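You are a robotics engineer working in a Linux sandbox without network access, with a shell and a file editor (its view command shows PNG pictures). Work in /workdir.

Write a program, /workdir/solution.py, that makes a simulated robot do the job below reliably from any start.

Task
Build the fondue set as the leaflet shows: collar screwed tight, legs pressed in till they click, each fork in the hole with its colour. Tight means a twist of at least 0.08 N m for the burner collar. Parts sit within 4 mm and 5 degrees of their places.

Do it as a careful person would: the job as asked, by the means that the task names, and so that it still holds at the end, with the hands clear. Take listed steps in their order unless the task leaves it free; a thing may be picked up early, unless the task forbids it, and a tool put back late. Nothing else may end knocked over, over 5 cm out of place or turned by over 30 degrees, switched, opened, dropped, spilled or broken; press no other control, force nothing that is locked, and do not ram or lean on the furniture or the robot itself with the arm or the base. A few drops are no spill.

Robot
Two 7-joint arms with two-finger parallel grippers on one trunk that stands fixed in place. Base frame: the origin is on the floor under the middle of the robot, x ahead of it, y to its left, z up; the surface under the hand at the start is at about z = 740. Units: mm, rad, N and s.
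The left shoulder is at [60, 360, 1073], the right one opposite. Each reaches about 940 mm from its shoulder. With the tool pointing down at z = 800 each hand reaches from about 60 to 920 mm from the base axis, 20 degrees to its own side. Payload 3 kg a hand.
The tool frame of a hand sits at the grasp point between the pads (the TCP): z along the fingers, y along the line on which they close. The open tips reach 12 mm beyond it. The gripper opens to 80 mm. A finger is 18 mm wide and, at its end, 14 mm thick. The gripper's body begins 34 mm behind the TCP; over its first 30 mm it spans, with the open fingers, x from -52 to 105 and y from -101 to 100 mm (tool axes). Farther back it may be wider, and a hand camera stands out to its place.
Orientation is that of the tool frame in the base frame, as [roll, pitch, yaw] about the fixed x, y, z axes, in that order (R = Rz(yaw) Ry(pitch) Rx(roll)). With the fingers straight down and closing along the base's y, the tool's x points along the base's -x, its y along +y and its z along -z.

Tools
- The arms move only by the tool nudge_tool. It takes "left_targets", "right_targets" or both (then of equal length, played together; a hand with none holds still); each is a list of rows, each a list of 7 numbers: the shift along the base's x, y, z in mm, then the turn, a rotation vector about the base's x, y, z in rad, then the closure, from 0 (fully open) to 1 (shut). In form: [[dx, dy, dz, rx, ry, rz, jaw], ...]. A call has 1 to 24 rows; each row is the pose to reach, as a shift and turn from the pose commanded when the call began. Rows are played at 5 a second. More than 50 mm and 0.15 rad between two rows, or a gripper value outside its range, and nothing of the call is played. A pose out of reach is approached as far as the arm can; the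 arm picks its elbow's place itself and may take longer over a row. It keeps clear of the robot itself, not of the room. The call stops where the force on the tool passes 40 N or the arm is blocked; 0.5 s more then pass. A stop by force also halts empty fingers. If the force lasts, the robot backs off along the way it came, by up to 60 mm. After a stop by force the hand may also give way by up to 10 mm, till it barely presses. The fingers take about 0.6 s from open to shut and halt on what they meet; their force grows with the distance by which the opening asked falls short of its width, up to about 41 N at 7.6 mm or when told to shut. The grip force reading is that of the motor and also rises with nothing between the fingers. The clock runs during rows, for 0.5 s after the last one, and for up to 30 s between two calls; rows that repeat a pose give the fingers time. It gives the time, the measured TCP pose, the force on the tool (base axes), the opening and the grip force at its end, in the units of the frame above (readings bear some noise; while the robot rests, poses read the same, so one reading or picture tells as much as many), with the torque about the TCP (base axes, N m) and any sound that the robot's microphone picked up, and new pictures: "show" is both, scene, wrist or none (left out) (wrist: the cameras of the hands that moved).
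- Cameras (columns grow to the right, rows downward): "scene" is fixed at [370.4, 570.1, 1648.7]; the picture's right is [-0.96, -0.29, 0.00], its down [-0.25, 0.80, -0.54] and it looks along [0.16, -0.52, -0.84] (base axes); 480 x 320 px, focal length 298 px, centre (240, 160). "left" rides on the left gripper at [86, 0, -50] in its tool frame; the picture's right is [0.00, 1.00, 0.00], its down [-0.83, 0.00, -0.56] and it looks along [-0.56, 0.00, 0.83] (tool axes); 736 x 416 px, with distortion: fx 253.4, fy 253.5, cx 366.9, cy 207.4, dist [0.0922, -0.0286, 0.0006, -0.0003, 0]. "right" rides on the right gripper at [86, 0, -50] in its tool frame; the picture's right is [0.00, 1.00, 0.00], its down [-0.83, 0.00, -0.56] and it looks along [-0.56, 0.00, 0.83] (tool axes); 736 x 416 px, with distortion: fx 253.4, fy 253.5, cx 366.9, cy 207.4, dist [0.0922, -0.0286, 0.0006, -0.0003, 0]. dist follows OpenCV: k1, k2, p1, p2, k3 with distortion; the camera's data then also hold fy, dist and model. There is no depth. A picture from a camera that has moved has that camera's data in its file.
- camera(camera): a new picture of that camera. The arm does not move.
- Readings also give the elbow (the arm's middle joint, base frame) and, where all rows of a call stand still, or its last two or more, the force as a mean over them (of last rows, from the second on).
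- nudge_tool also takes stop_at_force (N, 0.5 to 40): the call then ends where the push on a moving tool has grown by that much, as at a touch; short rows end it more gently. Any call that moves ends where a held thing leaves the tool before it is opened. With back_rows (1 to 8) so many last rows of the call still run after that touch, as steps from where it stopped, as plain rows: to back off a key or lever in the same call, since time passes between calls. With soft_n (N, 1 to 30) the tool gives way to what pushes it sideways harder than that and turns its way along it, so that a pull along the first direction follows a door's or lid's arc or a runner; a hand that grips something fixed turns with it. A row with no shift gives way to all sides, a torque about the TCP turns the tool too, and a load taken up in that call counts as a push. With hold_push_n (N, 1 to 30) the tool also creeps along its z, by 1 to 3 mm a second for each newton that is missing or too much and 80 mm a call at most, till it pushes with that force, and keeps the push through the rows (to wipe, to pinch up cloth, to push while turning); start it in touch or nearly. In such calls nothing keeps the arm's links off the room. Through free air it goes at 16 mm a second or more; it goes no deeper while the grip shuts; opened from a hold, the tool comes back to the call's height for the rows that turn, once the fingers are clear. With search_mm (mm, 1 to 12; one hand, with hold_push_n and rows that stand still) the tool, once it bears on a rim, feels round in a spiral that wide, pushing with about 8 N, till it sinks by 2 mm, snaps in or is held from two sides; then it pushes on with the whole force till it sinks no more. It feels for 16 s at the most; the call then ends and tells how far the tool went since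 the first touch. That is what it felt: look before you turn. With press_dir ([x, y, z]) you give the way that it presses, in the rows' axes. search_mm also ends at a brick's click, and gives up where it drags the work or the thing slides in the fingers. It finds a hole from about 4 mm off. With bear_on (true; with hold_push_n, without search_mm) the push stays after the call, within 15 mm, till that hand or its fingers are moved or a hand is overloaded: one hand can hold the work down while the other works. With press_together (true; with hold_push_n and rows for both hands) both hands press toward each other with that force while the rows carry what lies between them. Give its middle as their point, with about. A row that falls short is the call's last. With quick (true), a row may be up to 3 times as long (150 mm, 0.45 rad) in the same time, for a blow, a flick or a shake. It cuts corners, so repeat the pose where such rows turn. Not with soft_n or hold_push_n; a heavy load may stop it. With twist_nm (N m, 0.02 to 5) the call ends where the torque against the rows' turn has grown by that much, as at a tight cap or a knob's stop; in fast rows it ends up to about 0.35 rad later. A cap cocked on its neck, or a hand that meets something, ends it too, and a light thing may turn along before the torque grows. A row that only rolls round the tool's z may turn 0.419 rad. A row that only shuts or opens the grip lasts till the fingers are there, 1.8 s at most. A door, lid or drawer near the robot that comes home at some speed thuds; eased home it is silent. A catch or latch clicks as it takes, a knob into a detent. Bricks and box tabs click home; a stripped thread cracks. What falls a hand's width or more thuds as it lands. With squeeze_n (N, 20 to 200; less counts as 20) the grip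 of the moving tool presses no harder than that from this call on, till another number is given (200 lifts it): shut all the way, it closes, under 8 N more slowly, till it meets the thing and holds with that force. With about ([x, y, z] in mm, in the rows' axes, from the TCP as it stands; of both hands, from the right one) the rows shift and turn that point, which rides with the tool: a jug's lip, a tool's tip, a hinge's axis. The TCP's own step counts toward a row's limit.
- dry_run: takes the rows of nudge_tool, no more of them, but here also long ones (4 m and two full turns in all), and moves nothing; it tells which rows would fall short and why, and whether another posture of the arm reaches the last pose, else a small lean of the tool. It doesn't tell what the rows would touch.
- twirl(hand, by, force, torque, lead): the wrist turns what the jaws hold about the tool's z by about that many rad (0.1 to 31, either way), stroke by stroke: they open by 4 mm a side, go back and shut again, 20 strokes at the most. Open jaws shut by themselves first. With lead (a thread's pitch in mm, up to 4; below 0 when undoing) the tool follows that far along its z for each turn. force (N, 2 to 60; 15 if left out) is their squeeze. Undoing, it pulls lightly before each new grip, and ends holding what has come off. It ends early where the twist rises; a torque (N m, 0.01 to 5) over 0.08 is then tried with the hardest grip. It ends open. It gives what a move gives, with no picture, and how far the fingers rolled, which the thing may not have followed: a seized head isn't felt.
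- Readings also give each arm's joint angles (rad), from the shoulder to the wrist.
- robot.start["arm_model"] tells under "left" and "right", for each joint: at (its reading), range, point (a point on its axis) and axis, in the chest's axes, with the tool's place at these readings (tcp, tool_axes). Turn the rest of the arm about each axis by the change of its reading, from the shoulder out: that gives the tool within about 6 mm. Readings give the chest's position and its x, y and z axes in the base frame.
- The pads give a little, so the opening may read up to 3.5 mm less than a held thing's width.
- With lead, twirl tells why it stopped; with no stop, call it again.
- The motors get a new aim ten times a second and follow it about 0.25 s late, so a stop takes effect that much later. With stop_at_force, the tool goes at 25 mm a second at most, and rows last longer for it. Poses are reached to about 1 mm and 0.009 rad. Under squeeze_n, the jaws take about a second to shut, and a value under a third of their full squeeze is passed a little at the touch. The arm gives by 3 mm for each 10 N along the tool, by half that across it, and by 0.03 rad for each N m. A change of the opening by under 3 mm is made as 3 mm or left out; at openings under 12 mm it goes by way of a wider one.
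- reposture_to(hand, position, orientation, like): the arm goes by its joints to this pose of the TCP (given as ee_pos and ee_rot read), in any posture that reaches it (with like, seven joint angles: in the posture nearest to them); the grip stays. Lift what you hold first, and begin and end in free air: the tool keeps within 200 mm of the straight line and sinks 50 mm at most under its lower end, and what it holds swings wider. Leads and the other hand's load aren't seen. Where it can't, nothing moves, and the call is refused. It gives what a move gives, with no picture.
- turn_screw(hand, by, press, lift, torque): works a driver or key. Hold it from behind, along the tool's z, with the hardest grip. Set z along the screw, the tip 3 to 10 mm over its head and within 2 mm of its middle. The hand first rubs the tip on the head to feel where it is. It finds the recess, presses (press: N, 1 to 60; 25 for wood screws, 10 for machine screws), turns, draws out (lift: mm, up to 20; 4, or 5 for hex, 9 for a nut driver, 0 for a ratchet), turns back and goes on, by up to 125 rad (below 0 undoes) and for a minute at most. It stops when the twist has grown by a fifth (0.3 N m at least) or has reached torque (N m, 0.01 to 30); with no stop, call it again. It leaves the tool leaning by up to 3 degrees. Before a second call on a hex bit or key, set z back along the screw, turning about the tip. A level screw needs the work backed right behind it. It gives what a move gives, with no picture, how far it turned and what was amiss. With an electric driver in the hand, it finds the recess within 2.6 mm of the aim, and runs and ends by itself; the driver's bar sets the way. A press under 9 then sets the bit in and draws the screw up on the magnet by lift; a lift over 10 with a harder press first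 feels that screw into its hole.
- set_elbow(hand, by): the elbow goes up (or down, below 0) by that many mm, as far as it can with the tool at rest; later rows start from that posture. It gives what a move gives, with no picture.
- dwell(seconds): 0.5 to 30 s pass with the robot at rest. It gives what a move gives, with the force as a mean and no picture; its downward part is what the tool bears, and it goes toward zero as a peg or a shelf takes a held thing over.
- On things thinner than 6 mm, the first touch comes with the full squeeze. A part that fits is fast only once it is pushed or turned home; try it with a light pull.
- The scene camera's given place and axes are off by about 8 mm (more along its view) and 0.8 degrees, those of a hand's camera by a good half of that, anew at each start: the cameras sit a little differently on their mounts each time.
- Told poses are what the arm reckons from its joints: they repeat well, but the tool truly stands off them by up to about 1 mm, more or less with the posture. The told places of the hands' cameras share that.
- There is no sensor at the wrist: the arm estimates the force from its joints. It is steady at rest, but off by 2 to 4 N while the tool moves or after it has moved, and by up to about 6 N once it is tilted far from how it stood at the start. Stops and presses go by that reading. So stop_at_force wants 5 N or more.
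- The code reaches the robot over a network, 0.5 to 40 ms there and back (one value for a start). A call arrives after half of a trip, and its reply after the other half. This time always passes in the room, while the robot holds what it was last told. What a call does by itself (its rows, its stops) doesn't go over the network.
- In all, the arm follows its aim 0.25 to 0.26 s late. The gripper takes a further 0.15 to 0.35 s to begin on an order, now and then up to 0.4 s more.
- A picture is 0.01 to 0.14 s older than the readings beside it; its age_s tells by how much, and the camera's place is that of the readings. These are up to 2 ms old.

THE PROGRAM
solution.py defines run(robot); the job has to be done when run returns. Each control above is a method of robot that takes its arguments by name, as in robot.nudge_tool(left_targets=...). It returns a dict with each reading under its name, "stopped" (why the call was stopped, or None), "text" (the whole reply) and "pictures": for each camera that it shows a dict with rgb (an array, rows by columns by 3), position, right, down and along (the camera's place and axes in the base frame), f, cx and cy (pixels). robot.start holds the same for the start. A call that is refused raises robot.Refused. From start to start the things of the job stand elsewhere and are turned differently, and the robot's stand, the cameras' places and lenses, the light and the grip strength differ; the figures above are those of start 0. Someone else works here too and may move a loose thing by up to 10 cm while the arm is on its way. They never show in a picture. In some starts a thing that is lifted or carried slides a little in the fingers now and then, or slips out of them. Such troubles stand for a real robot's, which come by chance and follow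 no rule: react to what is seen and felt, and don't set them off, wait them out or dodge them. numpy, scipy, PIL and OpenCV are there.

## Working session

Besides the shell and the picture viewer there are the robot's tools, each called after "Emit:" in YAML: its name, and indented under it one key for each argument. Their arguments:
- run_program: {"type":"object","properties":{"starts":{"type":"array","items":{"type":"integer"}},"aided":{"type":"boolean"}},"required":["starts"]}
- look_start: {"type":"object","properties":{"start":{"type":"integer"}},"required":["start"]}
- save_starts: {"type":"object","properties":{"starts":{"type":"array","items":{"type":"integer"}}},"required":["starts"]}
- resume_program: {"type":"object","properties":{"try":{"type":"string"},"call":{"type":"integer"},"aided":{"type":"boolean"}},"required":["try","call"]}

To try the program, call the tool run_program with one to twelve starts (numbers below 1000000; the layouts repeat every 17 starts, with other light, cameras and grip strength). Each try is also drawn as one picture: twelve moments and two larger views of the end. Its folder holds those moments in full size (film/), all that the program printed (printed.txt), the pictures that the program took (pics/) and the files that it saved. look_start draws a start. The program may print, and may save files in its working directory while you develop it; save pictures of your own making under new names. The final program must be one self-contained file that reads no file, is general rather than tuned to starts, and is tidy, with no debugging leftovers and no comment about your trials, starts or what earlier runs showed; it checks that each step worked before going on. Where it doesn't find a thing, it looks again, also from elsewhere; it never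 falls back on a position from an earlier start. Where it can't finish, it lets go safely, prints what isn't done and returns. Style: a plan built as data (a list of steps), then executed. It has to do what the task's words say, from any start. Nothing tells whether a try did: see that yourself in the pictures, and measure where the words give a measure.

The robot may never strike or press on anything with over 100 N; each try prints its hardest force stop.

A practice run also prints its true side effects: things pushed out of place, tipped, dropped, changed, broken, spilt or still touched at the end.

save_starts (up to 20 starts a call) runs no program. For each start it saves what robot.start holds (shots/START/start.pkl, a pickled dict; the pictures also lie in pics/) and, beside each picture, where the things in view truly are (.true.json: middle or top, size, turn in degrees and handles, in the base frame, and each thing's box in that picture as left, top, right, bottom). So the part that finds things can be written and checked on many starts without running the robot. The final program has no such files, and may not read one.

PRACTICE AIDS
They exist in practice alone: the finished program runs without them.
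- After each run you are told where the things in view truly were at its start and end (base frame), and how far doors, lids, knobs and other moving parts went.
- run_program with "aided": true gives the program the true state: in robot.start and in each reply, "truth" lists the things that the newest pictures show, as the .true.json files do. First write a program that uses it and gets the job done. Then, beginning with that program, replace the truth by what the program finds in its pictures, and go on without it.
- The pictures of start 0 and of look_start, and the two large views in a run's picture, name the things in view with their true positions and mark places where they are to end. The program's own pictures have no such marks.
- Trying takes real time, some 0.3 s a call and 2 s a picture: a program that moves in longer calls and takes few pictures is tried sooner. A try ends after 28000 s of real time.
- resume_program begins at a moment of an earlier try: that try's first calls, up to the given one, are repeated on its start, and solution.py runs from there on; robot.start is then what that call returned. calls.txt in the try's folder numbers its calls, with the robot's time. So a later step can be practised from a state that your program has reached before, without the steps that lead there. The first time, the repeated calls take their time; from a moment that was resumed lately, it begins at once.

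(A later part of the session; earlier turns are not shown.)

```bash
cd /workdir; cat src/50_grips.py src/60_skills.py
```

```text
# --------------------------------------------------------------------------------------------- grips

@dataclass(eq=False)
class Grip:
    pose: np.ndarray                # the tool's pose in the part's frame
    width: float                    # of the part between the pads
    opening: float                  # of the fingers on the way in and out
    cost: float


def grips(places, tips, width, spare, yaws=(0,), tilts=(0, 0.3, -0.3), cost=0.0):
    """Grips at each of the places (poses on the part's foot), with the fingertips at the height tips."""
    return [Grip(place @ shift(z=tips + 12 * np.cos(tilt) + 9 * abs(np.sin(tilt))) @ turn(Z, yaw) @ turn(Y, tilt) @ DOWN,
                 width, width + spare, cost + 1.5 * abs(tilt)) for place, yaw, tilt in product(places, yaws, tilts)]


def rim(radius, *degrees):
    """Places on a circle, with their y along the radius."""
    return [turn(Z, np.radians(angle - 90)) @ shift(y=radius) for angle in degrees]


def slant_grips(heights, degrees, width, spare, cost=0.0, yaws=(0,)):
    """Grips on a part's axis, from along it (0 degrees) to across it and beyond; above 0 the camera is toward its top."""
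    return [Grip(shift(z=height) @ turn(Z, yaw) @ turn(Y, np.radians(angle)) @ DOWN @ shift(z=-4), width, width + spare,
                 cost + max(height - 170, 0) / 80) for height, angle, yaw in product(heights, degrees, yaws)]


def lying_grips(heights, tilts, cost, yaws=(0, np.pi), tips=(1.7,)):
    """Grips on a leg or a fork that lies on a top, with the fingertips just clear of that."""
    return [replace(grip, pose=inverse(shift(height, 0, 6.2) @ LYING) @ grip.pose)
            for height, tip in product(heights, tips) for grip in grips(MIDDLE, tip, 12.4, 14, yaws, tilts, cost + tip - tips[0])]


MIDDLE, BOTH_WAYS = [np.eye(4)], (0, np.pi)
GRIPS = {
    BURNER: grips(MIDDLE, 15, 53, 16, np.radians([0, 30, -30, 180, 150, -150])),
    CUP: grips(MIDDLE, 25, 44, 16),
    COLLAR: grips(MIDDLE, 11, 58, 16, tilts=(0,)) + grips(MIDDLE, 11, 58, 16, tilts=(0.3, -0.3), cost=20),
    SNUFFER: grips(MIDDLE, 12, 16, 16),
    LEG: grips(MIDDLE, 68, 12.4, 14, tilts=(0, 0.25, -0.25)) + lying_grips((78,), (0, 0.35, -0.35, 0.7, -0.7), 2),
    RING: grips(rim(60, 22.5, 67.5), 2, 32, 14, BOTH_WAYS, (0, 0.15, -0.15)),
    # The pot's wall has twelve flats; on a corner between two, the pads would turn it.
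    POT: [grip for degrees, cost in ((45, 0), (75, 0.3), (105, 0.3), (135, 0.3), (165, 0.9))
          for grip in grips(rim(68, degrees, -degrees), 52, 3, 18, BOTH_WAYS, cost=cost)],
    BOWL: grips(MIDDLE, 25, 56, 12, tilts=(0, 0.3, -0.3, 0.55, -0.55, 0.8, -0.8))
    + grips(rim(26.4, 90), 27, 3, 12, BOTH_WAYS, cost=0.4),
    RAIL: [grip for x in (0, -20, -40, -55, -70, -85, 40, 55, 70, 85)
           for grip in grips([shift(x)], 24, 44, 14, BOTH_WAYS, (0, 0.35, -0.35, 0.6, -0.6, 0.8, -0.8), abs(x) / 30)],
    # At 74 degrees the hand's camera sees the tines and the hole between the fingers.
    **dict.fromkeys(FORKS.values(), slant_grips((203, 188, 170, 152, 137), (74,), 12.3, 7) + lying_grips((200, 175, 150), (-0.28,), 0.8, (0,))
                    + slant_grips((200, 145), (105, 90, 60, 45, -90, -70, -50), 12.3, 7, 3) + lying_grips((200, 150), (0, 0.5, -0.5), 3.5)),
}
GRIPS[RAIL] += [replace(grip, pose=grip.pose @ turn(X, side), cost=grip.cost + 1.5)
                for grip in GRIPS[RAIL] if grip.pose[2, 2] < -0.9 for side in (0.12, -0.12)]
# Grips that only serve to get a fallen part onto a clear spot, or back onto its foot.
SLANTS = [side * angle for side in (1, -1) for angle in (22, 30, 38, 46, 54, 64, 76, 90, 105, 120, 135, 150, 165, 180)]
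RESCUE_GRIPS = {
    **GRIPS,
    BURNER: slant_grips((14,), SLANTS, 53, 14, 0, np.arange(24) * np.pi / 12),
    CUP: slant_grips((18,), SLANTS, 44, 14),
    COLLAR: slant_grips((14,), SLANTS, 58, 14, 0, (0, np.pi / 12)),
    SNUFFER: slant_grips((21,), SLANTS, 16, 14) + slant_grips((8,), SLANTS, 34, 14, 1),
    BOWL: slant_grips((30, 21), SLANTS, 56, 14),
    LEG: lying_grips((16, 24, 35, 52, 70, 81, 89), np.linspace(-1, 1, 9), 0, tips=(1.7, 4.2)),
    **dict.fromkeys(FORKS.values(), lying_grips((130, 145, 160, 175, 190, 206), np.linspace(-1, 1, 9), 0, tips=(1.7, 4.2))),
}


def clear_of_itself(choices):
    """Leaves out the grips in which the hand would meet the part anywhere but between the fingers."""
    def fits(tree, grip):
        return tree.query(apply(grip.pose, PALM))[0].min() > 4 and tree.query(apply(grip.pose, hand_skin(grip.opening)))[0].min() > 1

    return {kind: list(filter(partial(fits, cKDTree(kind.skin)), choice)) for kind, choice in choices.items()}


GRIPS, RESCUE_GRIPS = clear_of_itself(GRIPS), clear_of_itself(RESCUE_GRIPS)
STANDOFF = 100.0
LEAST_SPARE = 6.0       # by so much the fingers are wider open than the part, where there is no room for more


class Stance:
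    """The ways in which an arm might hold a part at one pose: each grip with each turn that leaves the part the same.

    The costs come from the joints at first; the clearance is added only for the ways that get checked.
    """

    def __init__(self, room, kind, pose, choice, tried=()):
        self.room, self.choice = room, choice
        count = kind.folds or 24
        if not kind.folds and lean(pose) > 0.2:
            pose = pose @ turn(Z, np.arctan2(pose[2, 1], pose[2, 0]))
        self.poses = pose @ turn(Z, np.arange(count) * 2 * np.pi / count)
        self.tools = self.poses @ np.array([grip.pose for grip in choice])[:, None]
        self.costs, self.checked = np.full(self.tools.shape[:2], np.inf), set()
        self.postures = np.zeros(self.costs.shape + (2, 7))
        level = (self.tools[..., 2, 2] < 0.15) & (np.abs(self.tools[..., 2, 1]) < 0.13)
        if level.any():
            arm, tools = room.arm, self.tools[level]
            joints, leeway = arm.solve(tools)
            above, leeway_above = arm.track(raised(tools, STANDOFF), joints)
            leeway = np.minimum(leeway, leeway_above + 0.02)
            costs = 5 * np.maximum(0.35 - leeway, 0) + 0.1 * np.abs(joints[:, 6] - (arm.low[6] + arm.high[6]) / 2) - 0.2 * joints[:, 3]
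            costs += 0.003 * np.maximum(-arm.side * spot(tools)[:, 1] - 100, 0)
            self.costs[level], self.postures[level] = np.where(leeway > 0.06, costs + 0.6, np.inf), np.stack([joints, above], 1)
        self.costs += [[0.8 * tried.count((room.arm, grip))] for grip in choice]
        if kind in FORKS.values() and lean(pose) < 0.2:     # a fork stands steadiest if the hand is in line with the rail
            self.costs += 6 * np.abs(self.tools[..., :3, 1] @ room.scene.board.pose[:3, 0])

    def check(self, way):
        """Adds the clearance to the cost of a way; tells whether that was news."""
        if way in self.checked:
            return False
        self.checked.add(way)
        heights = np.array([3, 12, 35, 65, STANDOFF])
        low, high = self.postures[way]
        skin = hand_skin(self.choice[way[0]].width + LEAST_SPARE)
        gaps = self.room.gaps(raised(self.tools[way], heights), low + np.outer(heights / STANDOFF, high - low), skin, 12)
        clear = gaps.min() >= 2 and apply(self.tools[way], skin)[:, 2].min() > self.room.scene.floor + 0.5
        self.costs[way] += 0.2 * (12 - gaps[1:].min()) + max(4 - gaps.min(), 0) if clear else np.inf
        return True


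@dataclass
class Hold:
    """A way to hold a part at a pose."""
    arm: Arm
    grip: Grip
    pose: np.ndarray
    posture: np.ndarray             # of the arm, STANDOFF above that
    cost: float


def cheapest(*stances):
    """The Hold at the first stance whose grip suits all the stances best, or None."""
    first = stances[0]
    while True:
        totals = sum(stance.costs.min(1) for stance in stances) + [grip.cost for grip in first.choice]
        best = np.argmin(totals)
        if np.isinf(totals[best]):
            return None
        ways = [(best, np.argmin(stance.costs[best])) for stance in stances]
        if not any([stance.check(way) for stance, way in zip(stances, ways)]):
            return Hold(first.room.arm, first.choice[best], first.poses[ways[0][1]], first.postures[ways[0]][1], totals[best])


def best_of(holds):
    return min(filter(None, holds), key=lambda hold: hold.cost, default=None)


def free_spots(scene, thing, wish, pitch=None):
    """Poses in which the thing could rest on a clear part of the table, the nearest to a wished place first."""
    kind = thing.kind
    rest = turn(Y, np.pi / 2 * (kind in RODS) if pitch is None else pitch)
    rest = raised(rest, -apply(rest, kind.skin)[:, 2].min())
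    yaws = np.arange(1 if kind.folds != 1 and lean(rest) < 0.1 else 12) * np.pi / 6
    x, y, yaw = (grid.ravel() for grid in np.meshgrid(np.arange(scene.low[0] + 50, 820, 35), np.arange(-560, 600, 35), yaws))
    poses = shift(x, y, scene.level) @ turn(Z, yaw) @ shift(*-apply(rest, [kind.middle])[0, :2]) @ rest
    outline = apply(poses, kind.skin[::1 + len(kind.skin) // 40])
    tree = cKDTree(np.concatenate([other.cloud[::3, :2] for other in scene.others(thing)]))
    gaps = np.minimum(tree.query(outline[..., :2], distance_upper_bound=50)[0], outline[..., 0] - scene.low[0]).min(-1).clip(0, 50)
    costs = length(np.c_[x, y] - wish[:2]) - 4 * gaps
    return poses[gaps > 22][np.argsort(costs[gaps > 22])]


def some_of(spots, count):
    """The first few spots, and ever fewer of the later ones."""
    picks = (np.arange(count) ** 1.6).astype(int)
    return spots[picks[picks < len(spots)]]


def stances(scene, thing, pose, choice=None, obstacles=None):
    """The Stance of each arm at a pose of the thing."""
    return [Stance(Room(scene, arm, obstacles or scene.others(thing), mind_partner=False), thing.kind, pose,
                   choice or GRIPS[thing.kind], thing.tried if pose is thing.pose else ()) for arm in scene.arms]


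def plan_carry(scene, thing, goal, later=None):
    """How to take a thing to its goal: (Hold, None), or (Hold, pose on the table) if it has to be set down first.

    With later, the other things as they will stand by then, only such a first move is meant for now.
    """
    if thing.toppled:
        raise Trouble("it has fallen over")
    picks, puts = stances(scene, thing, thing.pose), stances(scene, thing, goal, obstacles=later)
    direct = best_of(map(cheapest, stances(scene, thing, thing.pose, obstacles=later) if later else picks, puts))
    firsts, lasts = best_of(map(cheapest, picks)), best_of(map(cheapest, puts))
    if not firsts or not lasts:
        raise Trouble(f"no hand can {'put it in place' if firsts else 'take it'}")
    best, stop, worth = direct, None, direct.cost - 1.2 if direct else np.inf
    for tried, pose in enumerate(some_of(free_spots(scene, thing, (thing.centre + spot(goal)) / 2 - (80, 0, 0)), 90)):
        if worth < lasts.cost + 0.7 + 0.05 * tried:
            break
        stops = stances(scene, thing, pose, obstacles=later)
        second = best_of(map(cheapest, stops, puts))
        if second and second.cost < worth:
            first = best_of(map(cheapest, picks, stances(scene, thing, pose) if later else stops))
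            if first and first.cost - firsts.cost < worth:
                best, stop, worth = first, pose, max(second.cost, first.cost - firsts.cost)
    if not best:
        raise Trouble("there is no way to carry it")
    return best, stop


def plan_rescue(scene, thing):
    """How to get a fallen thing onto a clear spot: (Hold, pose there).

    A toppled one goes onto its foot, else onto the edge of that, from where it rights itself, else onto its side.
    """
    choice = RESCUE_GRIPS[thing.kind]
    picks = stances(scene, thing, thing.pose, choice)
    if not best_of(map(cheapest, picks)):
        raise Trouble("no hand can take it")
    wish = (thing.centre + (scene.low[0] + 180, 0, 0)) / 2
    upright = stances(scene, thing, free_spots(scene, thing, wish)[0], choice)
    for pitch in (0, 0.4, np.pi / 2) if thing.toppled else (None,):
        for pose in some_of(free_spots(scene, thing, wish, pitch), 20 if pitch else 8):
            stops = stances(scene, thing, pose, choice)
            hold = best_of(map(cheapest, picks, stops))
            if hold and (lean(pose) < 1 or not thing.toppled or best_of(map(cheapest, stops, upright))):
                return hold, pose
    raise Trouble("there is no way to carry it")


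# -------------------------------------------------------------------------------------------- skills

def track(scene, thing, views, mm=4.0, least=PRESENT):
    """Refits a thing near where it was, if the views bear that out; returns the guess."""
    kind = TUMBLED[thing.kind] if thing.toppled else thing.kind
    guess = scene.fit(views, Guess(kind, thing.pose, (mm, mm, 0.7, 0.005, 0.005, mm / kind.radius)), thing)
    if not guess.refuted(least):
        thing.pose = guess.best
        scene.place_board(scene.board.pose)
    return guess


def refresh(scene, view, *known):
    """Refits the loose things near the camera, which may have been nudged."""
    for thing in scene.others(*known):
        if thing.seat is None and thing.kind.outlines and length(thing.centre - spot(view.camera)) < 260:
            track(scene, thing, [view], 1.5, SURE)


def slid_pose(arm, views, widest):
    """The likeliest pose of the held thing if it has slid down in the fingers, or swung by up to the widest angle."""
    drop, swing = (grid.ravel() for grid in np.meshgrid(np.arange(-6, 36, 1.5), np.arange(-widest, widest, 0.02)))
    poses = arm.pose @ shift(*np.outer(unit(-arm.pose[2, :3] * (1, 0, 1)), drop)) @ turn(Y, swing) @ inverse(arm.grip)
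    return poses[np.argmax(likeness(views, arm.held.kind, poses, close=True) * fairness(views, arm.held, poses))]


def fairness(views, thing, poses):
    """Makes poses count for less where less of the thing would show than where it is thought to be."""
    shown, usual = (sum(view.edge_support(thing.kind.edges, each)[1] for view in views) for each in (poses, thing.pose))
    return np.minimum(1, shown / (usual + 1e-6))


def gauge_grip(scene, arm, views):
    """Measures how the held thing lies in the fingers; returns the guess that fits. The first view is the hand's own."""
    thing, tool, alone, is_fork = arm.held, arm.pose, len(views) == 1, arm.held.kind in FORKS.values()
    if is_fork:
        views = views[1:]       # its own hand's camera sees it end on
        slack = (1.5, 0.7, 1.5, 0.03, 0.025, 0.03) if len(views) > 1 else (1.5, 0.4, 1.5, 0.004, 0.025, 0.004)
    else:
        slack = (2, 0.7, 2, 0.05, 0.04, 0.07) if arm.opening < 8 else (1.5, 0.5, 1.5, 0.012, 0.025, 0.012)
    kept = Guess(thing.kind, thing.pose, np.multiply(slack, (0.3, 1, 0.3, 0.7, 0.3, 0.7) if alone and arm.opening > 8 else 1), frame=tool)
    if alone and thing.kind.awkward:
        return kept
    guess, merit = kept, (scene.fit(views, kept, thing).merit or 0) * fairness(views, thing, kept.best)
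    if len(views) > is_fork:
        looser = slack if is_fork else (*slack[:5], 0.07)
        moved = scene.fit(views, Guess(thing.kind, slid_pose(arm, views, 0.4 if alone else 1.2), looser, frame=tool), thing)
        if (moved.merit or 0) * fairness(views, thing, moved.best) > max(merit + 0.1, PRESENT + 0.05):
            guess, merit = moved, moved.merit
    if merit > LIKELY:
        arm.finds_held_at(guess.best)
    else:
        kept.change[:] = 0
    return guess


def widest_opening(scene, thing, hold):
    """The opening of the fingers for the way down to a thing, as wide as its neighbours allow."""
    room, openings = Room(scene, hold.arm, scene.others(thing), False), np.linspace(hold.grip.opening, hold.grip.width + LEAST_SPARE, 5)
    tools = raised(hold.pose @ hold.grip.pose, np.array([3, 12, 35]))
    gaps = np.array([room.distances(apply(tools, hand_skin(opening)), 3.5).min() for opening in openings])
    return openings[np.argmax(gaps > gaps[-1] - 0.1)]


def check_ends(view, leg):
    """Makes sure that a lying leg has its foot where it is thought to be: the peg there is the thicker one."""
    near, far = sorted((leg.pose, leg.pose @ shift(z=105) @ turn(X, np.pi)), key=lambda pose: length(spot(pose) - spot(view.camera)))
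    _, pixels, normals, seen = view.trace(post(3.35, 2, 8, gap=0.7), near)
    excess = np.median(view.find_edges(pixels, 1.4 * normals, np.zeros(len(pixels)), 2.5)[0].reshape(2, -1), 1).mean()
    if seen.all() and leg.pose is not (near if excess > 0 else far):
        leg.pose = near if excess > 0 else far
        raise Trouble("it lies the other way round")


def take_hold(scene, thing, hold):
    """Comes down on a thing, looking at it all the way, and grips it."""
    arm, grip, opening = hold.arm, hold.grip, widest_opening(scene, thing, hold)
    if any(each.held for each in scene.arms):
        raise Trouble("a hand is not free")
    park(scene, scene.partner(arm))
    thing.pose = planned = hold.pose
    thing.tried.append((arm, grip))
    thing.places.append(planned)
    arm.set_opening(opening)
    travel(scene, arm, raised(planned @ grip.pose, STANDOFF), hold.posture)
    above, least, views = thing.cloud[:, 2].max() - spot(planned @ grip.pose)[2] + 24, PRESENT - 0.07 * thing.doubts, []
    for height in (above, 0, 0):
        views = views[-1:] + [scene.look(arm)]
        seen = track(scene, thing, views[-1:], least=least)
        gone = (seen.merit or 0) < least if height else seen.refuted(min(least, ABSENT))
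        if gone or length(thing.centre - apply(planned, [thing.kind.middle])[0]) > 10:
            thing.lost, thing.doubts = True, thing.doubts + 1
            raise Trouble("it is not where it was")
        track(scene, thing, views, 1.5)
        goal = raised(thing.pose @ grip.pose, height)
        if height:
            refresh(scene, views[-1], thing)
            arm.move(goal)
        elif length(spot(goal) - spot(arm.pose)) > 1.5:
            over = raised(goal, spot(arm.pose)[2] - spot(goal)[2])
            if length(spot(over) - spot(arm.pose)) > 1.5:
                arm.move(over, 5)
            if arm.feel(goal):
                thing.lost = True
                raise Trouble("the fingers met something")
    if thing.kind is LEG and lean(thing.pose) > 0.6:
        check_ends(views[-1], thing)
    arm.set_opening(0, squeeze_n=20 if thing.kind is CUP else 200)
    if not max(grip.width - 5, 1.5) < arm.opening < grip.width + 4:
        arm.set_opening(opening)
        thing.lost = True
        raise Trouble("the fingers missed it")
    taken = inverse(thing.pose) @ arm.pose
    taken = taken @ shift(y=spot(inverse(taken) @ grip.pose)[1])
    arm.grip = swung(taken, np.cross(taken[:3, 1], unit(grip.pose[:3, 1] * (1, 1, 0))), spot(taken))
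    arm.held, arm.span, arm.sounds = thing, arm.opening, ""


def pick(scene, thing, hold):
    take_hold(scene, thing, hold)
    hold.arm.move(raised(hold.arm.pose, 35), 12)
    view = scene.look(hold.arm)
    gauge_grip(scene, hold.arm, [view])
    refresh(scene, view, thing)


def hold_at(scene, arm, goal):
    """How the arm can put the held thing at a goal as it lies in the fingers, or None."""
    room = Room(scene, arm, scene.others(arm.held), mind_partner=False)
    return cheapest(Stance(room, arm.held.kind, goal, [Grip(arm.grip, arm.opening - 2, arm.opening, 0)]))


def bring_over(scene, arm, goal, height):
    """Carries the held thing to a height above its goal; returns the goal, turned as suits the arm."""
    hold = hold_at(scene, arm, goal)
    if not hold:
        raise Trouble("it cannot be put there as it lies in the fingers")
    arm.held.places.append(hold.pose)
    travel(scene, arm, raised(hold.pose @ arm.grip, height), hold.posture)
    return hold.pose


def let_go(scene, arm):
    """Opens the fingers a little and, with the other hand out of the way, lifts them clear."""
    thing, arm.held = arm.held, None
    if arm.jaw == 1:
        arm.set_opening(arm.opening + (24 if thing.kind in FORKS.values() else 12))
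    park(scene, scene.partner(arm))
    arm.move(raised(arm.pose, thing.cloud[:, 2].max() - spot(arm.pose)[2] + 60), 15)


def set_down(scene, arm, goal):
    """Puts the held thing on the table."""
    goal = bring_over(scene, arm, goal, 25)
    gauge_grip(scene, arm, [scene.look(arm)])
    arm.move(raised(goal @ arm.grip, 8))
    arm.feel(raised(goal @ arm.grip, -4), 6, 2)
    arm.held.pose, arm.held.tried = goal, []
    let_go(scene, arm)


def put_aside(scene, arm):
    """Frees the hand: puts what it holds on the nearest clear part of the table that it can reach."""
    thing = arm.held
    goals = (goal for pitch in (None, np.pi / 2)[:1 + (thing.kind in TUMBLED)]
             for goal in some_of(free_spots(scene, thing, thing.centre, pitch), 100) if hold_at(scene, arm, goal))
    for _, goal in zip(range(3), goals):
        with suppress(Trouble):
            set_down(scene, arm, goal)
        if not arm.held:
            return


def abandon(scene, arm):
    """If the fingers pinch something, lowers it till it bears on what is under it, and opens them."""
    if arm.jaw == 1 and arm.opening > SHUT:
        arm.feel(raised(arm.pose, scene.level + 15 - spot(arm.pose)[2]), 6)
        arm.held = None
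        arm.set_opening(arm.opening + 12)


def lift_clear(scene, arm):
    """Raises a hand that is near something; by feel, if no way up is sure to be free."""
    if Room(scene, arm, scene.others(arm.held)).gaps(arm.pose[None], arm.joints[None], moving_skin(arm), 20)[0] < 20:
        for goal in raised(arm.pose, np.array([100, 60, 30])):
            with suppress(Trouble):
                return travel(scene, arm, goal, arm.track(goal[None], arm.joints[None])[0][0])
        arm.feel(raised(arm.pose, 60))


def regain(scene, keep_hold):
    """After a mishap: lifts the hands, frees them unless they are to keep hold, and finds what has been lost."""
    for thing in scene.lost():
        let_sink(scene, thing)
    for arm in scene.arms:
        if not arm.held:
            abandon(scene, arm)         # the fingers may have caught the end of what slipped
        lift_clear(scene, arm)
    for arm in scene.arms:
        if arm.held and not keep_hold:
            put_aside(scene, arm)
    for thing in scene.lost():
        find_again(scene, thing)


def persist(scene, action, thing, *arguments, attempts=10):
    """Does something to a thing, with fresh attempts after mishaps."""
    for attempt in range(attempts):
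        try:
            if attempt or scene.lost() or any(arm.held for arm in scene.arms):
                regain(scene, keep_hold=attempt % 2 == 1)
            return action(scene, thing, *arguments)
        except Trouble as trouble:
            print(f"Mishap with the {thing.kind.name}: {trouble}.")
            if attempt == attempts - 1 or isinstance(trouble, Missing):
                raise
```

```bash
cd /workdir; cat src/40_scene.py; cat dev/hook.py
```

```text
# --------------------------------------------------------------------------------------------- scene

@dataclass(eq=False)
class Thing:
    kind: Kind
    pose: np.ndarray
    seat: np.ndarray = None         # once it is built in: its pose in the board's frame
    lost: bool = False              # it has fallen or been moved, and pose is only where it last was
    doubts: int = 0                 # how often a close look has failed to make it out
    places: list = field(default_factory=list)      # the poses from which it was taken and for which it was meant
    tried: list = field(default_factory=list)       # the arms and grips that have gone for it

    @property
    def cloud(self):
        return apply(self.pose, self.kind.skin)

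    @property
    def centre(self):
        return apply(self.pose, [self.kind.middle])[0]

    @property
    def toppled(self):
        return self.kind in TUMBLED and lean(self.pose) > 0.6


class Scene:
    """The robot, the table and what is known of the things on it."""

    def __init__(self, robot):
        readings = dict(robot.start)
        self.robot = robot
        self.arms = [Arm(robot, name, readings) for name in ("left", "right")]
        self.level = TABLE_LEVEL
        self.floor = TABLE_LEVEL + 130      # the hands stay above this until the things are known
        self.low, self.high = np.array([300.0, -690.0]), np.array([900.0, 700.0])
        self.things, self.board = [], None

    def partner(self, arm):
        return self.arms[arm is self.arms[0]]

    def built(self, *kinds):
        names = [kind.name for kind in kinds]
        return [thing for thing in self.things if thing.seat is not None and (not kinds or thing.kind.name in names)]

    def loose(self, kind):
        return [thing for thing in self.things if thing.seat is None and thing.kind is kind]

    def lost(self):
        return [thing for thing in self.things if thing.lost]

    def others(self, *things):
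        return [thing for thing in self.things if thing not in things]

    def place_board(self, pose):
        for thing in self.built():
            thing.pose = pose @ thing.seat

    def set_seat(self, thing, seat):
        """Notes that a thing is built in, or with None that it is not. The board's edges under built things do not show."""
        thing.seat, bare = seat, np.ones(len(BOARD.edges), bool)
        for part in self.built()[1:]:
            bare &= cKDTree(apply(part.seat, part.kind.skin)).query(BOARD.edges[:, :3])[0] > 5
        self.board.kind = replace(BOARD, outlines=[BOARD.edges[bare]], hub=0)
        self.place_board(self.board.pose)

    def look(self, arm):
        picture = self.robot.camera(camera=arm.name)["pictures"][arm.name]
        skin = np.concatenate([each.skin() for each in self.arms])
        return View(picture, arm.pose, arm.mount, arm.name, skin[length(skin - spot(arm.pose @ arm.mount)) > 45])

    def expose(self, views, *things, allowance=10.0):
        """Prepares views for a look at these things: all the others may hide them."""
        clutter = np.concatenate([np.zeros((0, 3))] + [thing.cloud for thing in self.others(*things)])
        for view in views:
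            view.hide_behind(clutter, allowance)

    def fit(self, views, guess, *things):
        """Improves and judges a guess about these things, if enough of them shows; returns the guess."""
        self.expose(views, *things)
        if max(view.edge_support(guess.kind.edges, guess.pose)[1] for view in views) >= 0.05:
            guess.veils = {view: view.veil for view in views}
            home_in(views, guess)
            with remounted(views, adjust(views, [guess])):
                guess.merit = likeness(views, guess.kind, guess.best, close=True)
        return guess


class Room:
    """What one arm has to keep clear of."""

    def __init__(self, scene, arm, things, mind_partner=True):
        self.scene, self.arm = scene, arm
        self.trees = [(cKDTree(np.concatenate([thing.cloud for thing in things])), 0)] if things else []
        if mind_partner:
            partner = cKDTree(scene.partner(arm).skin())
            berth = np.clip(partner.query(arm.skin())[0].min() - 25, 15, 45)       # narrower if the arms are close already
            self.trees.append((partner, berth))

    def distances(self, points, far):
        """From each point to the table, the walls beside and behind it and the things, but far at the most."""
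        x, y, z = np.moveaxis(points, -1, 0)
        gaps = np.minimum(np.minimum(z - self.scene.floor, far), np.minimum(y - self.scene.low[1], self.scene.high[0] - x))
        for tree, berth in self.trees:
            near = ((points > tree.mins - far - berth) & (points < tree.maxes + far + berth)).all(-1)
            gaps[near] = np.minimum(gaps[near], tree.query(points[near], distance_upper_bound=far + berth)[0] - berth)
        return gaps

    def gaps(self, poses, joints, skin, far):
        """The least clearance of the hand's skin and of the arm at each pose."""
        points = apply(poses, skin)
        hand = np.minimum(self.distances(points, far), points[..., 0] - TRUNK_FRONT).min(-1)
        links = self.distances(self.arm.links(joints), far + 80) - LINK_RADII - 9
        return np.minimum(hand, links.min(-1))


# -------------------------------------------------------------------------------------------- travel

def moving_skin(arm):
    skin = hand_skin(arm.opening)[::2]
    return np.r_[skin, apply(inverse(arm.grip), arm.held.kind.skin)] if arm.held else skin


def crossing(arm, start, start_joints, end, end_joints, pace, straight):
    """Rows that turn the tool as the joints would, on a straight line or else on the joints' own arc."""
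    offset = spot(end) - spot(start)
    swing = max(np.abs(end_joints - start_joints).max(), length(turn_between(start, end)))
    shares = np.r_[0, paced(1.3 * length(offset), 1.2 * swing, pace)][:, None]
    joints = start_joints + shares * (end_joints - start_joints)
    poses = arm.chain(joints)[2]
    errors = [np.r_[spot(want) - spot(got), turn_between(got, want)] for want, got in ((start, poses[0]), (end, poses[-1]))]
    errors = (1 - shares) * errors[0] + shares * errors[1]
    places = spot(start) + shares * offset if straight else spot(poses) + errors[:, :3]
    poses = turn(errors[:, 3:]) @ poses
    poses[:, :3, 3] = places
    return poses[1:], joints[1:]


def route(room, goal, posture):
    """The lowest way up, across and down to a goal that keeps its distance: poses, and a posture for each."""
    arm = room.arm
    start, skin = arm.pose, moving_skin(arm)
    margin, pace = (20, 28) if arm.held else (35, 44)
    ends, postures = np.array([start, goal]), np.array([arm.joints, posture])
    allowed = np.minimum(room.gaps(ends, postures, skin, 10), 10) - 2
    best, widest = None, 6
    heights = spot(ends)[:, 2]
    sags = (1, 0.5, 0) if arm.held and np.ptp(heights) > 60 else (0,)
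    for rise, sag, (straight, pull) in product((0, 30, 65, 110, 170, 240), sags, ((True, 0), (False, 0), (False, 0.15))):
        vias = ends.copy()
        vias[:, :2, 3] += pull * (arm.shoulder[:2] + (420, 0) - spot(ends)[:, :2])
        vias[:, 2, 3] = heights.max() + rise + sag * (heights - heights.max())
        tops, leeway = arm.track(vias, postures)
        if leeway.min() < 0.02:
            continue
        up, down = glide(start, vias[0], pace), glide(vias[1], goal, pace)
        rising, sinking = np.linspace(postures[0], tops[0], len(up)), np.linspace(tops[1], posture, len(down))
        across, joints = crossing(arm, vias[0], tops[0], vias[1], tops[1], pace, straight)
        joints, leeway = arm.track(across, joints)
        gap = room.gaps(across, joints, skin, margin).min() if leeway.min() >= 0.02 else 0
        if gap > widest and (np.array([room.gaps(*way, skin, 10).min() for way in ((up, rising), (down, sinking))]) >= allowed).all():
            best, widest = (np.r_[up, across, down], np.r_[rising, joints, sinking]), gap
            if gap >= margin - 1:
                break
    if best is None:
        raise Trouble(f"the {arm.name} arm finds no way")
    return best


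def mend_posture(room, planned):
    """Brings the elbow back to where it was planned, if there is room for the swing that this gives the tool."""
    arm, skin = room.arm, moving_skin(room.arm)
    planned = arm.track(arm.pose[None], planned[None], 4)[0][0]
    if np.abs(arm.joints - planned).max() > 0.25:
        points = apply(arm.chain(np.linspace(arm.joints, planned, 7))[2], skin)
        if length(points - points[0]).max() < room.gaps(arm.pose[None], arm.joints[None], skin, 45)[0] - 8:
            arm.take_posture(planned)
    return np.abs(arm.joints - planned).max() < 0.5


def travel(scene, arm, goal, posture=None):
    """Takes the hand, with what it holds, to a pose in free air. Where the arm strays from the plan, it plans anew."""
    if posture is None:
        posture = arm.solve(goal[None])[0][0]
    room = Room(scene, arm, scene.others(arm.held))
    for _ in range(4):
        poses, postures = route(room, goal, posture)
        swing = np.cumsum(np.abs(np.diff(postures, axis=0)).max(1))
        *stretches, last = np.array_split(np.arange(len(poses)), np.searchsorted(swing, np.arange(0.6, swing[-1] - 0.15, 0.6)) + 1)
        if all(arm.reaches(poses[rows], 12, 0.1) and mend_posture(room, postures[rows[-1]]) for rows in stretches if len(rows)):
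            if arm.reaches(np.r_[poses[last], [goal]], 12, 0.1):
                break
    if length(spot(goal) - spot(arm.pose)) > 20:
        raise Trouble(f"the {arm.name} arm fell short")
    mend_posture(room, posture)
    if not arm.is_at(goal, 2.5, 0.025):
        arm.move(goal, 10)


def park(scene, arm):
    home = shift(370, max(620 * arm.side, scene.low[1] + 190), scene.level + 360) @ DOWN
    if length(spot(arm.pose) - spot(home)) > 20:
        travel(scene, arm, home)


def from_eye(arm, eyes, azimuths, tilts):
    """Tool poses that put the camera at the eyes; at tilt 0 the fingers point down, below 0 the camera looks up more."""
    return shift(*np.moveaxis(np.asarray(eyes, float), -1, 0)) @ turn(Z, azimuths) @ turn(Y, tilts) @ DOWN @ shift(*-spot(arm.mount))


def look_at(scene, arm, point, earlier=(), distances=(150, 210, 280, 360), elevation=0.6):
    """A view of a point from as near as the arm can get, if possible at right angles to the earlier views."""
    azimuth, slope, distance = (grid.ravel() for grid in np.meshgrid(np.arange(24) * np.pi / 12, (0.4, 0.6, 0.85, 1.15), distances))
    sights = np.c_[np.cos(slope) * np.cos(azimuth), np.cos(slope) * np.sin(azimuth), -np.sin(slope)]
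    eyes = point - distance[:, None] * sights
    room, skin = Room(scene, arm, scene.others(arm.held)), moving_skin(arm) if arm.held else hand_skin(FULL_OPENING)
    rays = point - np.linspace(45, distance, 50).T[..., None] * sights[:, None]
    costs = distance / 200 + np.abs(slope - elevation) + 5.0 * (room.distances(rays, 9).min(-1) < 9)
    for view in earlier:
        costs += 2.5 * (unit(sights[:, :2]) @ unit((point - spot(view.camera))[:2])) ** 2
    index, swing, tilt = (grid.ravel() for grid in np.meshgrid(np.arange(len(eyes)), (0, 0.6, -0.6), (0.2, 0, -0.35, -0.7)))
    tools = from_eye(arm, eyes[index], azimuth[index] + swing, tilt)
    x, y, depth = (sights[index, None] @ (tools @ arm.mount)[:, :3, :3])[:, 0].T
    costs = costs[index] + 0.4 * np.abs(swing) + 0.3 * np.abs(tilt) + 0.5 * np.abs(y / depth)
    framed = (np.abs(x) < 0.9 * depth) & (y > -0.5 * depth) & (y < 0.25 * depth) & (length(spot(tools) - arm.shoulder) < 950)
    order = np.flatnonzero(framed)[np.argsort(costs[framed])]
    for some in np.array_split(order, len(order) // 60 + 1):
        joints, leeway = arm.solve(tools[some])
        for tool, posture in zip(tools[some][leeway > 0.2], joints[leeway > 0.2]):
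            if room.gaps(tool[None], posture[None], skin, 25)[0] >= 25:
                with suppress(Trouble):
                    travel(scene, arm, tool, posture)
                    if arm.jaw > 0.1 and not arm.held:
                        arm.set_opening(FULL_OPENING)       # gets the fingers out of the picture's middle
                    return scene.look(arm)
    raise Refusal(f"the {arm.name} camera cannot get a view")


# -------------------------------------------------------------------------------------------- survey

ABSENT = 0.2        # a part with less likeness than this is not there
LIKELY = 0.3        # the least likeness that is worth a closer look
PRESENT = 0.42      # the least likeness, in close views, of a part that is where it should be
SURE = 0.5          # the likeness at which a part that is searched for needs no second look
INVENTORY = [(POT, 1), (RING, 1), (RAIL, 1), (BOWL, 3), (LEAFLET, 1), (FULL_BLOCK, 1), *((kind, 1) for kind in FORKS.values()),
             (CUP, 1), (BURNER, 1), (COLLAR, 1), (SNUFFER, 1)]


def nearest_arm(scene, point):
    arm = min(scene.arms, key=lambda each: length(point - each.shoulder))
    park(scene, scene.partner(arm))
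    return arm


def sweep_table(scene, aside=0):
    """Views of the whole table."""
    views = []
    for arm, (inner, outer) in zip(scene.arms, ((90, 400), (-200, -540))):
        park(scene, scene.partner(arm))
        for x, y, tilt in ((430, inner, 0.25), (590, inner, 0.03), (590, outer, 0.03), (430, outer, 0.25)):
            eye = x + abs(aside) / 2, max(y + aside, scene.low[1] + 150), scene.level + 315
            travel(scene, arm, from_eye(arm, eye, 0, tilt))
            views.append(scene.look(arm))
    scene.expose(views)
    return views


def calibrate_cameras(scene, rough, far):
    """Looks at the board from all sides with both cameras; tells whether the views agree on it."""
    views = []
    for arm in scene.arms[::-1]:
        park(scene, scene.partner(arm))
        target = spot(rough) + (-20, 40 * arm.side, 0)
        azimuth = np.arctan2(*(target - arm.shoulder)[1::-1])
        for swing, tilt, distance in ((0, -0.35, 280), (-1.2, 0, 250), (0, 0.3, 250), (1.2, 0, 250)):
            tool = from_eye(arm, target, azimuth + swing * arm.side, tilt)
            tool = shift(*-distance * (tool @ arm.mount)[:3, 2]) @ tool
            tool = raised(tool, max(0, scene.floor + 35 - spot(tool)[2]))
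            if arm.solve(tool[None])[1][0] > 0.1:
                travel(scene, arm, tool)
                views.append(scene.look(arm))
    scene.expose(views)
    merit, pose, mounts = calibrate(views, far, [rough, rough @ turn(Z, np.pi)])
    if merit > 0.45:
        for arm in scene.arms:
            arm.mount = mounts[arm.name]
        scene.board = Thing(BOARD, pose, np.eye(4))
        scene.things.append(scene.board)
        scene.level = spot(pose)[2] - BOARD_TOP
    return scene.board is not None


def find(scene, views, kind, count):
    """The poses of count parts of a kind; where the views leave doubt, it takes closer ones and adds them."""
    rest, low, high = raised(kind.rest, scene.level), scene.low + (5, 30), scene.high - 30
    for attempt in range(3):
        scene.expose(views)
        found = search(views, kind, rest, low, high, count + 1)
        merits = [merit for merit, _ in found] + [0] * (count + 1)
        if merits[count - 1] > max(SURE - 0.06 * attempt, merits[count] * (1.1 - 0.05 * attempt)):
            return [pose for _, pose in found[:count]]
        for merit, pose in found[count - 1:] if merits[count - 1] > LIKELY else ():
            if merit > merits[count - 1] - 0.1:
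                point = apply(pose, [kind.middle])[0]
                views.append(look_at(scene, nearest_arm(scene, point), point, views[-1:] * attempt, (250, 320, 400), 1.0))
        if merits[count - 1] <= LIKELY:
            views += sweep_table(scene, (70, -70, 35)[attempt])
    raise Trouble(f"the {kind.name} cannot be found")


def survey(scene):
    """Calibrates the cameras and finds everything on the table."""
    for aside in (0, 70, -70):
        views = sweep_table(scene, aside)
        low, high = table_outline(views, scene.level)
        if any(calibrate_cameras(scene, pose, views) for _, pose in search(views, BOARD, raised(BOARD.rest, scene.level), low, high, 2)):
            break
    else:
        raise Trouble("the board cannot be found")
    for view in views:
        view.mount = next(arm.mount for arm in scene.arms if arm.name == view.hand)
    scene.low, scene.high = table_outline(views, scene.level)
    for kind, count in INVENTORY:
        for pose in find(scene, views, kind, count):
            if kind is FULL_BLOCK:
                scene.things += [Thing(LEG_BLOCK, pose)] + [Thing(LEG, pose @ hole) for hole in BLOCK_HOLES]
            else:
                scene.things.append(Thing(kind, pose))
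    racks = np.array([scene.loose(kind)[0].pose for kind in FORKS.values()]) @ inverse(FORK_IN_RACK)
    scene.things.append(Thing(FORK_RACK, shift(*np.median(spot(racks), 0)) @ turn(Z, np.median(heading(racks)))))
    scene.floor = scene.level


# ---- dev hooks
import pickle, time, re, os, traceback
np.set_printoptions(precision=2, suppress=True, linewidth=220)
KINDS = {k.name: k for k in list(globals().values()) + list(FORKS.values()) if isinstance(k, Kind)}
LOG = dict(n=0, fits=[], states={}, t=0, truth={}); _T0 = time.time()
_logf = open('log.txt', 'w'); _print = print
def say(*a): _print(f'[{LOG["n"]}]', *a, file=_logf, flush=True)
def print(*a): say('!!', *a)
class Proxy:
    def __init__(s, r): s.r = r; s.start = r.start; s.Refused = r.Refused
    def __getattr__(s, name):
        def call(**k):
            LOG['n'] += 1
            try: rep = getattr(s.r, name)(**k)
            except s.r.Refused as e: say('REFUSED', name, e); raise
            LOG['t'] = rep.get('t', LOG['t'])
            for t in rep.get('truth') or []: LOG['truth'].setdefault(t['name'], []).append((LOG['n'], t))
            if name != 'camera':
                h = k.get('hand') or ('left' if 'left_targets' in k else 'right')
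                extra = [l for l in rep['text'].split('\n') if not re.match(r'(t:|left_|right_|chest|stops so far|\w+ joints allow)', l) and l.strip()]
                opts = {a: b for a, b in k.items() if not a.endswith('targets') and a not in ('hand', 'position', 'orientation', 'like')}
                if extra or rep['stopped'] or set(opts) - {'stop_at_force', 'squeeze_n'} or name not in ('nudge_tool', 'reposture_to'):
                    say(' ', name if name != 'nudge_tool' else '', h[0], opts, np.array(rep[h + '_ee_pos']), 'F', np.array(rep[h + '_ft_force']), 'op', rep[h + '_opening'], '|', re.sub(r'; the commanded pose now.*?got|\(\w+ hand\): the force on the tool changed by as much as was asked', '', ' / '.join(extra))[:400])
            if name != 'camera':
                LOG.setdefault('reads', {})[LOG['n']] = {a: b for a, b in rep.items() if a.startswith(('left_', 'right_'))}
            return rep
        return call
def _state(sc): return dict(level=sc.level, floor=sc.floor, low=sc.low, high=sc.high, things=[(t.kind.name, t.pose, t.seat) for t in sc.things], lost=[t.lost for t in sc.things],
    arms=[(a.mount, a.jaw, sc.things.index(a.held) if a.held in sc.things else None, a.grip, a.span) for a in sc.arms])
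def _restore(sc, st):
    sc.level, sc.floor, sc.low, sc.high = st['level'], st['floor'], st['low'], st['high']
    sc.things = [Thing(KINDS[k], p, s) for k, p, s in st['things']]; sc.board = sc.things[0]
    for t, l in zip(sc.things, st.get('lost', ())): t.lost = l
    sc.set_seat(sc.board, np.eye(4))
    for a, (m, j, h, g, l) in zip(sc.arms, st['arms']): a.mount, a.jaw, a.held, a.grip, a.span = m, j, None if h is None else sc.things[h], g, l
_look = Scene.look
def _l(sc, arm):
    v = _look(sc, arm); v.info = dict(n=LOG['n'], hand=arm.name, tool=v.tool, mount=v.mount, arms=[dict(a.readings, pictures=None, text=None, truth=None) for a in sc.arms[:1]][0]); return v
Scene.look = _l
_fit = Scene.fit
def _f(sc, views, g, *things):
    m = _fit(sc, views, g, *things).merit
    say(f'    fit {g.kind.name} x{len(views)} {-1 if m is None else m:.2f} d', g.change[:3], np.degrees(g.change[3:]).round(1))
    LOG['fits'].append(dict(n=LOG['n'], kind=g.kind.name, edges=g.kind.edges if g.kind is not KINDS.get(g.kind.name) else None, pose=g.pose, best=g.best, slack=g.slack, frame=g.frame, m=m, views=[v.info for v in views], state=_state(sc), things=[sc.things.index(t) for t in things if t in sc.things]))
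    return g
Scene.fit = _f
def _wrap(name, before=None, after=None):
    f = globals()[name]
    def g(*a, **k):
        if before: before(*a, **k)
        r = f(*a, **k)
        if after: after(r, *a, **k)
        return r
    globals()[name] = g
def _dump(): pickle.dump(LOG, open('log.pkl', 'wb'))
FITTINGS = [f for st in PLAN if st.action is build_in for f in st.fittings]
def _step(sc, th, f):
    i = next(i for i, g in enumerate(FITTINGS) if g.kind is f.kind and np.allclose(g.seat, f.seat))
    if i not in LOG['states']: LOG['states'][i] = (LOG['n'], _state(sc)); say(f'=== {i} {f.kind.name} t={LOG["t"]:.0f} real={time.time() - _T0:.0f}'); _dump()
_put = put_in; _wrap('put_in', _step)
_wrap('plan_rescue', lambda sc, th: say('  rescue', th.kind.name))
def _regain(sc, keep_hold): LOG['states'][f'r{LOG["n"]}'] = (LOG['n'], _state(sc)); _dump()
_wrap('regain', _regain)
def _tr(th, p=None):
    p = th.centre if p is None else p; c = [(n, t) for k, v in LOG['truth'].items() if all(w in k for w in th.kind.name.split()) for n, t in v[-12:] if n > LOG['n'] - 3]
    return min(((round(float(length(p - t['centre'])), 1), t['centre'], t['tilt']) for n, t in c), default=None)
_wrap('find_again', None, lambda r, sc, th: say('  found again', th.kind.name, th.centre.round(1), 'lean %.0f' % np.degrees(lean(th.pose)), 'board', apply(inverse(sc.board.pose), [th.centre])[0].round(), _tr(th)))
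def _sf(r, sc, th, views, point, reach):
    LOG.setdefault('searches', []).append(dict(n=LOG['n'], state=_state(sc), thing=sc.things.index(th), places=list(th.places), views=[v.info for v in views], point=point, reach=reach, result=r)); _dump()
    m = None if r[1] is None else apply(r[1], [th.kind.middle])[0]
    say('    fallen', th.kind.name, len(views), reach, '%.2f' % r[0], *(() if m is None else (m.round(), int(np.degrees(lean(r[1]))), _tr(th, m))))
_wrap('search_fallen', None, _sf)
_wrap('set_down', lambda sc, arm, g: say('  set down at', apply(g, [arm.held.kind.middle])[0].round()))
_wrap('take_hold', lambda sc, th, h: say('  pick', h.arm.name, th.centre.round(), 'cost %.1f' % h.cost, 'grip', spot(h.grip.pose).round(), 'z', h.grip.pose[:3, 2], 'q', h.posture),
      lambda r, sc, th, h: say('  picked: op', h.arm.opening, 'F', h.arm.reading('ft_force'), 'M', h.arm.reading('moment')))
_wrap('insert', lambda sc, arm, st: say('  insert'), lambda r, sc, arm, st: say('  inserted at', spot(inverse(sc.board.pose @ r) @ arm.held.pose), 'F', arm.reading('ft_force')))
_G = {}
_wrap('gauge_grip', lambda sc, arm, v: _G.update(g=arm.grip), lambda r, sc, arm, v: (lambda d: (length(spot(d)) > 2.5 or length(turn_between(np.eye(4), d)) > 0.04) and say('  GRIP changed', spot(d), np.degrees(turn_between(np.eye(4), d)), 'op', arm.opening))(inverse(arm.grip) @ _G['g']))
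_wrap('search', None, lambda r, v, k, *a: LOG['states'] or say('    search', k.name, len(v), [round(float(m), 2) for m, _ in r]))
_wrap('find', None, lambda r, sc, views, kind, count: say('  found', kind.name, len(views), [apply(p, [kind.middle])[0].round(1).tolist() for p in r]))
_wrap('calibrate', None, lambda r, *a: say('  calibrated %.2f' % r[0], spot(r[1]), np.degrees(heading(r[1])), [spot(m) for m in r[2].values()]))
def _load(robot, run, i):
    import glob
    L = pickle.load(open(sorted(glob.glob(f'/workdir/runs/{run}*'))[0] + '/log.pkl', 'rb')); n, st = L['states'][i]
    robot.start = LOG['start'] = L.get('start') or pickle.load(open('/workdir/shots/0/start.pkl', 'rb'))
    LOG['n'] = n; sc = Scene(robot); _restore(sc, st); sc.arms[0].readings.update(robot.dwell(seconds=0.5)); return sc
def tr(robot, arm, *names):
    r = robot.camera(camera=arm.name)
    return [(t['name'][-6:], t['centre'], t['yaw'], t['tilt']) for t in r.get('truth', []) if any(n in t['name'] for n in names)]
_run = run
def run(robot):
    LOG['start'] = {k: v for k, v in robot.start.items() if k != 'pictures'}; LOG['start']['pictures'] = {h: {k: v for k, v in p.items() if k != 'rgb'} for h, p in robot.start.get('pictures', {}).items()}
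    try: (globals().get('dev_run') or _run)(Proxy(robot))
    except BaseException: e = '\n'.join(l for l in traceback.format_exc().split('\n') if not re.match(r'\s*[~^]+$', l))[-600:]; say(e); _print(e[-300:])
    finally: import resource; say(f'END rss={resource.getrusage(0).ru_maxrss >> 10} t={LOG["t"]:.0f} real={time.time() - _T0:.0f}'); _dump()
```

```bash
cd /workdir; cat dev/ed.py; cat dev/creep3.py; cat dev/ends.py; grep -v '    fit' runs/038_start108/log.txt | awk -F'[][]' '$2>=185 && $2<=240' | cut -c1-260
```

```text
def sub(p, *pairs):
    p = '/workdir/' + p; s = open(p).read()
    for a, b in pairs:
        assert s.count(a) == 1, (p, a, s.count(a))
        s = s.replace(a, b)
    open(p, 'w').write(s)
def between(p, a, b, new):
    p = '/workdir/' + p; s = open(p).read(); i = s.index(a); j = s.index(b, i + 1) if b else len(s)
    open(p, 'w').write(s[:i] + new + s[j:])
import pickle, glob, sys, numpy as np
H=dict(purple=65,white=39,blue=13,green=-13,yellow=-39,red=-65)
for r in sorted(sum((glob.glob(f'/workdir/runs/{a}*') for a in sys.argv[1:]), [])):
    L = pickle.load(open(r+'/log.pkl','rb')); T=L['truth']; txt=open(r+'/log.txt').read()
    print(r[-8:], *[l[7:] for l in txt.split('\n') if 'VAR' in l], txt.strip().split('\n')[-1].split(']')[1])
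    rail=T['fork rail'][-1][1]; a=np.radians(rail['yaw']+90)
    for c,x in H.items():
        hole=rail['centre'][:2]+x*np.array([np.cos(a),np.sin(a)]); out=[]; last=None
        for n,t in T[c+' dipping fork']:
            d=np.rint(t['centre'][:2]-hole).astype(int)
            if abs(t['centre'][2]-873)<2.5 and t['tilt']<10 and abs(d).max()<14:
                if last is None or t['tilt']!=last[0] or abs(d-last[1]).max()>2: out.append(f"{n}:{t['tilt']}({d[0]},{d[1]})"); last=(t['tilt'],d)
        print('  ',c[:2],*out[:6])
import pickle, glob, sys, numpy as np
for r in sorted(sum((glob.glob(f'/workdir/runs/{a}*') for a in sys.argv[1:]), [])):
    L = pickle.load(open(r+'/log.pkl','rb')); T=L['truth']; out=[r.split('/')[-1]]
    if 'cheese pot' in T and 'fondue board' in T:
        p=T['cheese pot'][-1][1]; b=T['fondue board'][-1][1]; a=np.radians(p['yaw']-90)
        out+=['pot', (np.array(p['centre'][:2])-b['centre'][:2]-39.8*np.array([np.cos(a),np.sin(a)])).round(1), p['yaw']-b['yaw']-160]
        out+=['forks', [v[-1][1]['tilt'] for k,v in T.items() if 'dipping' in k]]
    txt=open(r+'/log.txt').read()
    out+=['clicks', sum('snap' in l or 'click' in l for l in txt.split('\n') if '|' in l), 'twist', txt.count('twist at the wrist rose'), txt.strip().split('\n')[-1]]
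    print(*out)
    for l in txt.split('\n'):
        if any(k in l for k in ('!!','found again','rescue','Error','DROP','RESULT F')) and 'is built' not in l: print('     ', l[:170])
[193] === 15 white fork t=501 real=1055
[193]   pick left [600. 188. 760.] cost 7.7 grip [  7.   0. 200.] z [-1.  0. -0.] q [ 0.38  0.17 -0.    2.47  0.    0.51  0.43]
[199]    l {} [514.8 178.  811.7] F [ 1.2 -0.7  2.8] op 20.5 | stopped in row 7 (left hand): the force on the tool passed its limit at 42 N (the readings are from after the stop); the commanded pose is now the measured one
[199] !! Mishap with the white fork: the left arm was stopped: stopped in row 7 (left hand): the force on the tool passed its limit at 42 N (the readings are from after the stop); the commanded pose is now the measured one.
[200]   rescue white fork
[200]   pick left [600. 188. 761.] cost 4.4 grip [  9.   0. 160.] z [-0.97  0.   -0.25] q [ 0.45  0.22 -0.12  2.48 -0.32  0.23  0.7 ]
[206]    l {'stop_at_force': 8.0} [548.1 185.7 775.2] F [-0.4  0.  -0.2] op 23.8 | stopped in row 6 
[206] !! Mishap with the white fork: the fingers met something.
[215]     fallen white fork 2 160 0.31 [601. 188. 759.] 89 (0.6, [601.0, 188.0, 760.0], 90)
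[219]     fallen white fork 3 30 0.32 [601. 188. 760.] 89 (0.4, [601.0, 188.0, 760.0], 90)
[219]   found again white fork [600.8 188.2 760.3] lean 89 board [-47. 255.  -6.] (0.4, [601.0, 188.0, 760.0], 90)
[219]   rescue white fork
[219]   pick left [601. 188. 760.] cost 4.3 grip [  9.   0. 160.] z [-0.97 -0.   -0.25] q [ 0.36  0.22 -0.03  2.47 -0.33  0.25 -2.44]
[230]    l {'stop_at_force': 8.0} [550.8 185.1 776.5] F [1.4 0.2 2.3] op 22.7 | stopped in row 6 
[230] !! Mishap with the white fork: the fingers met something.
```

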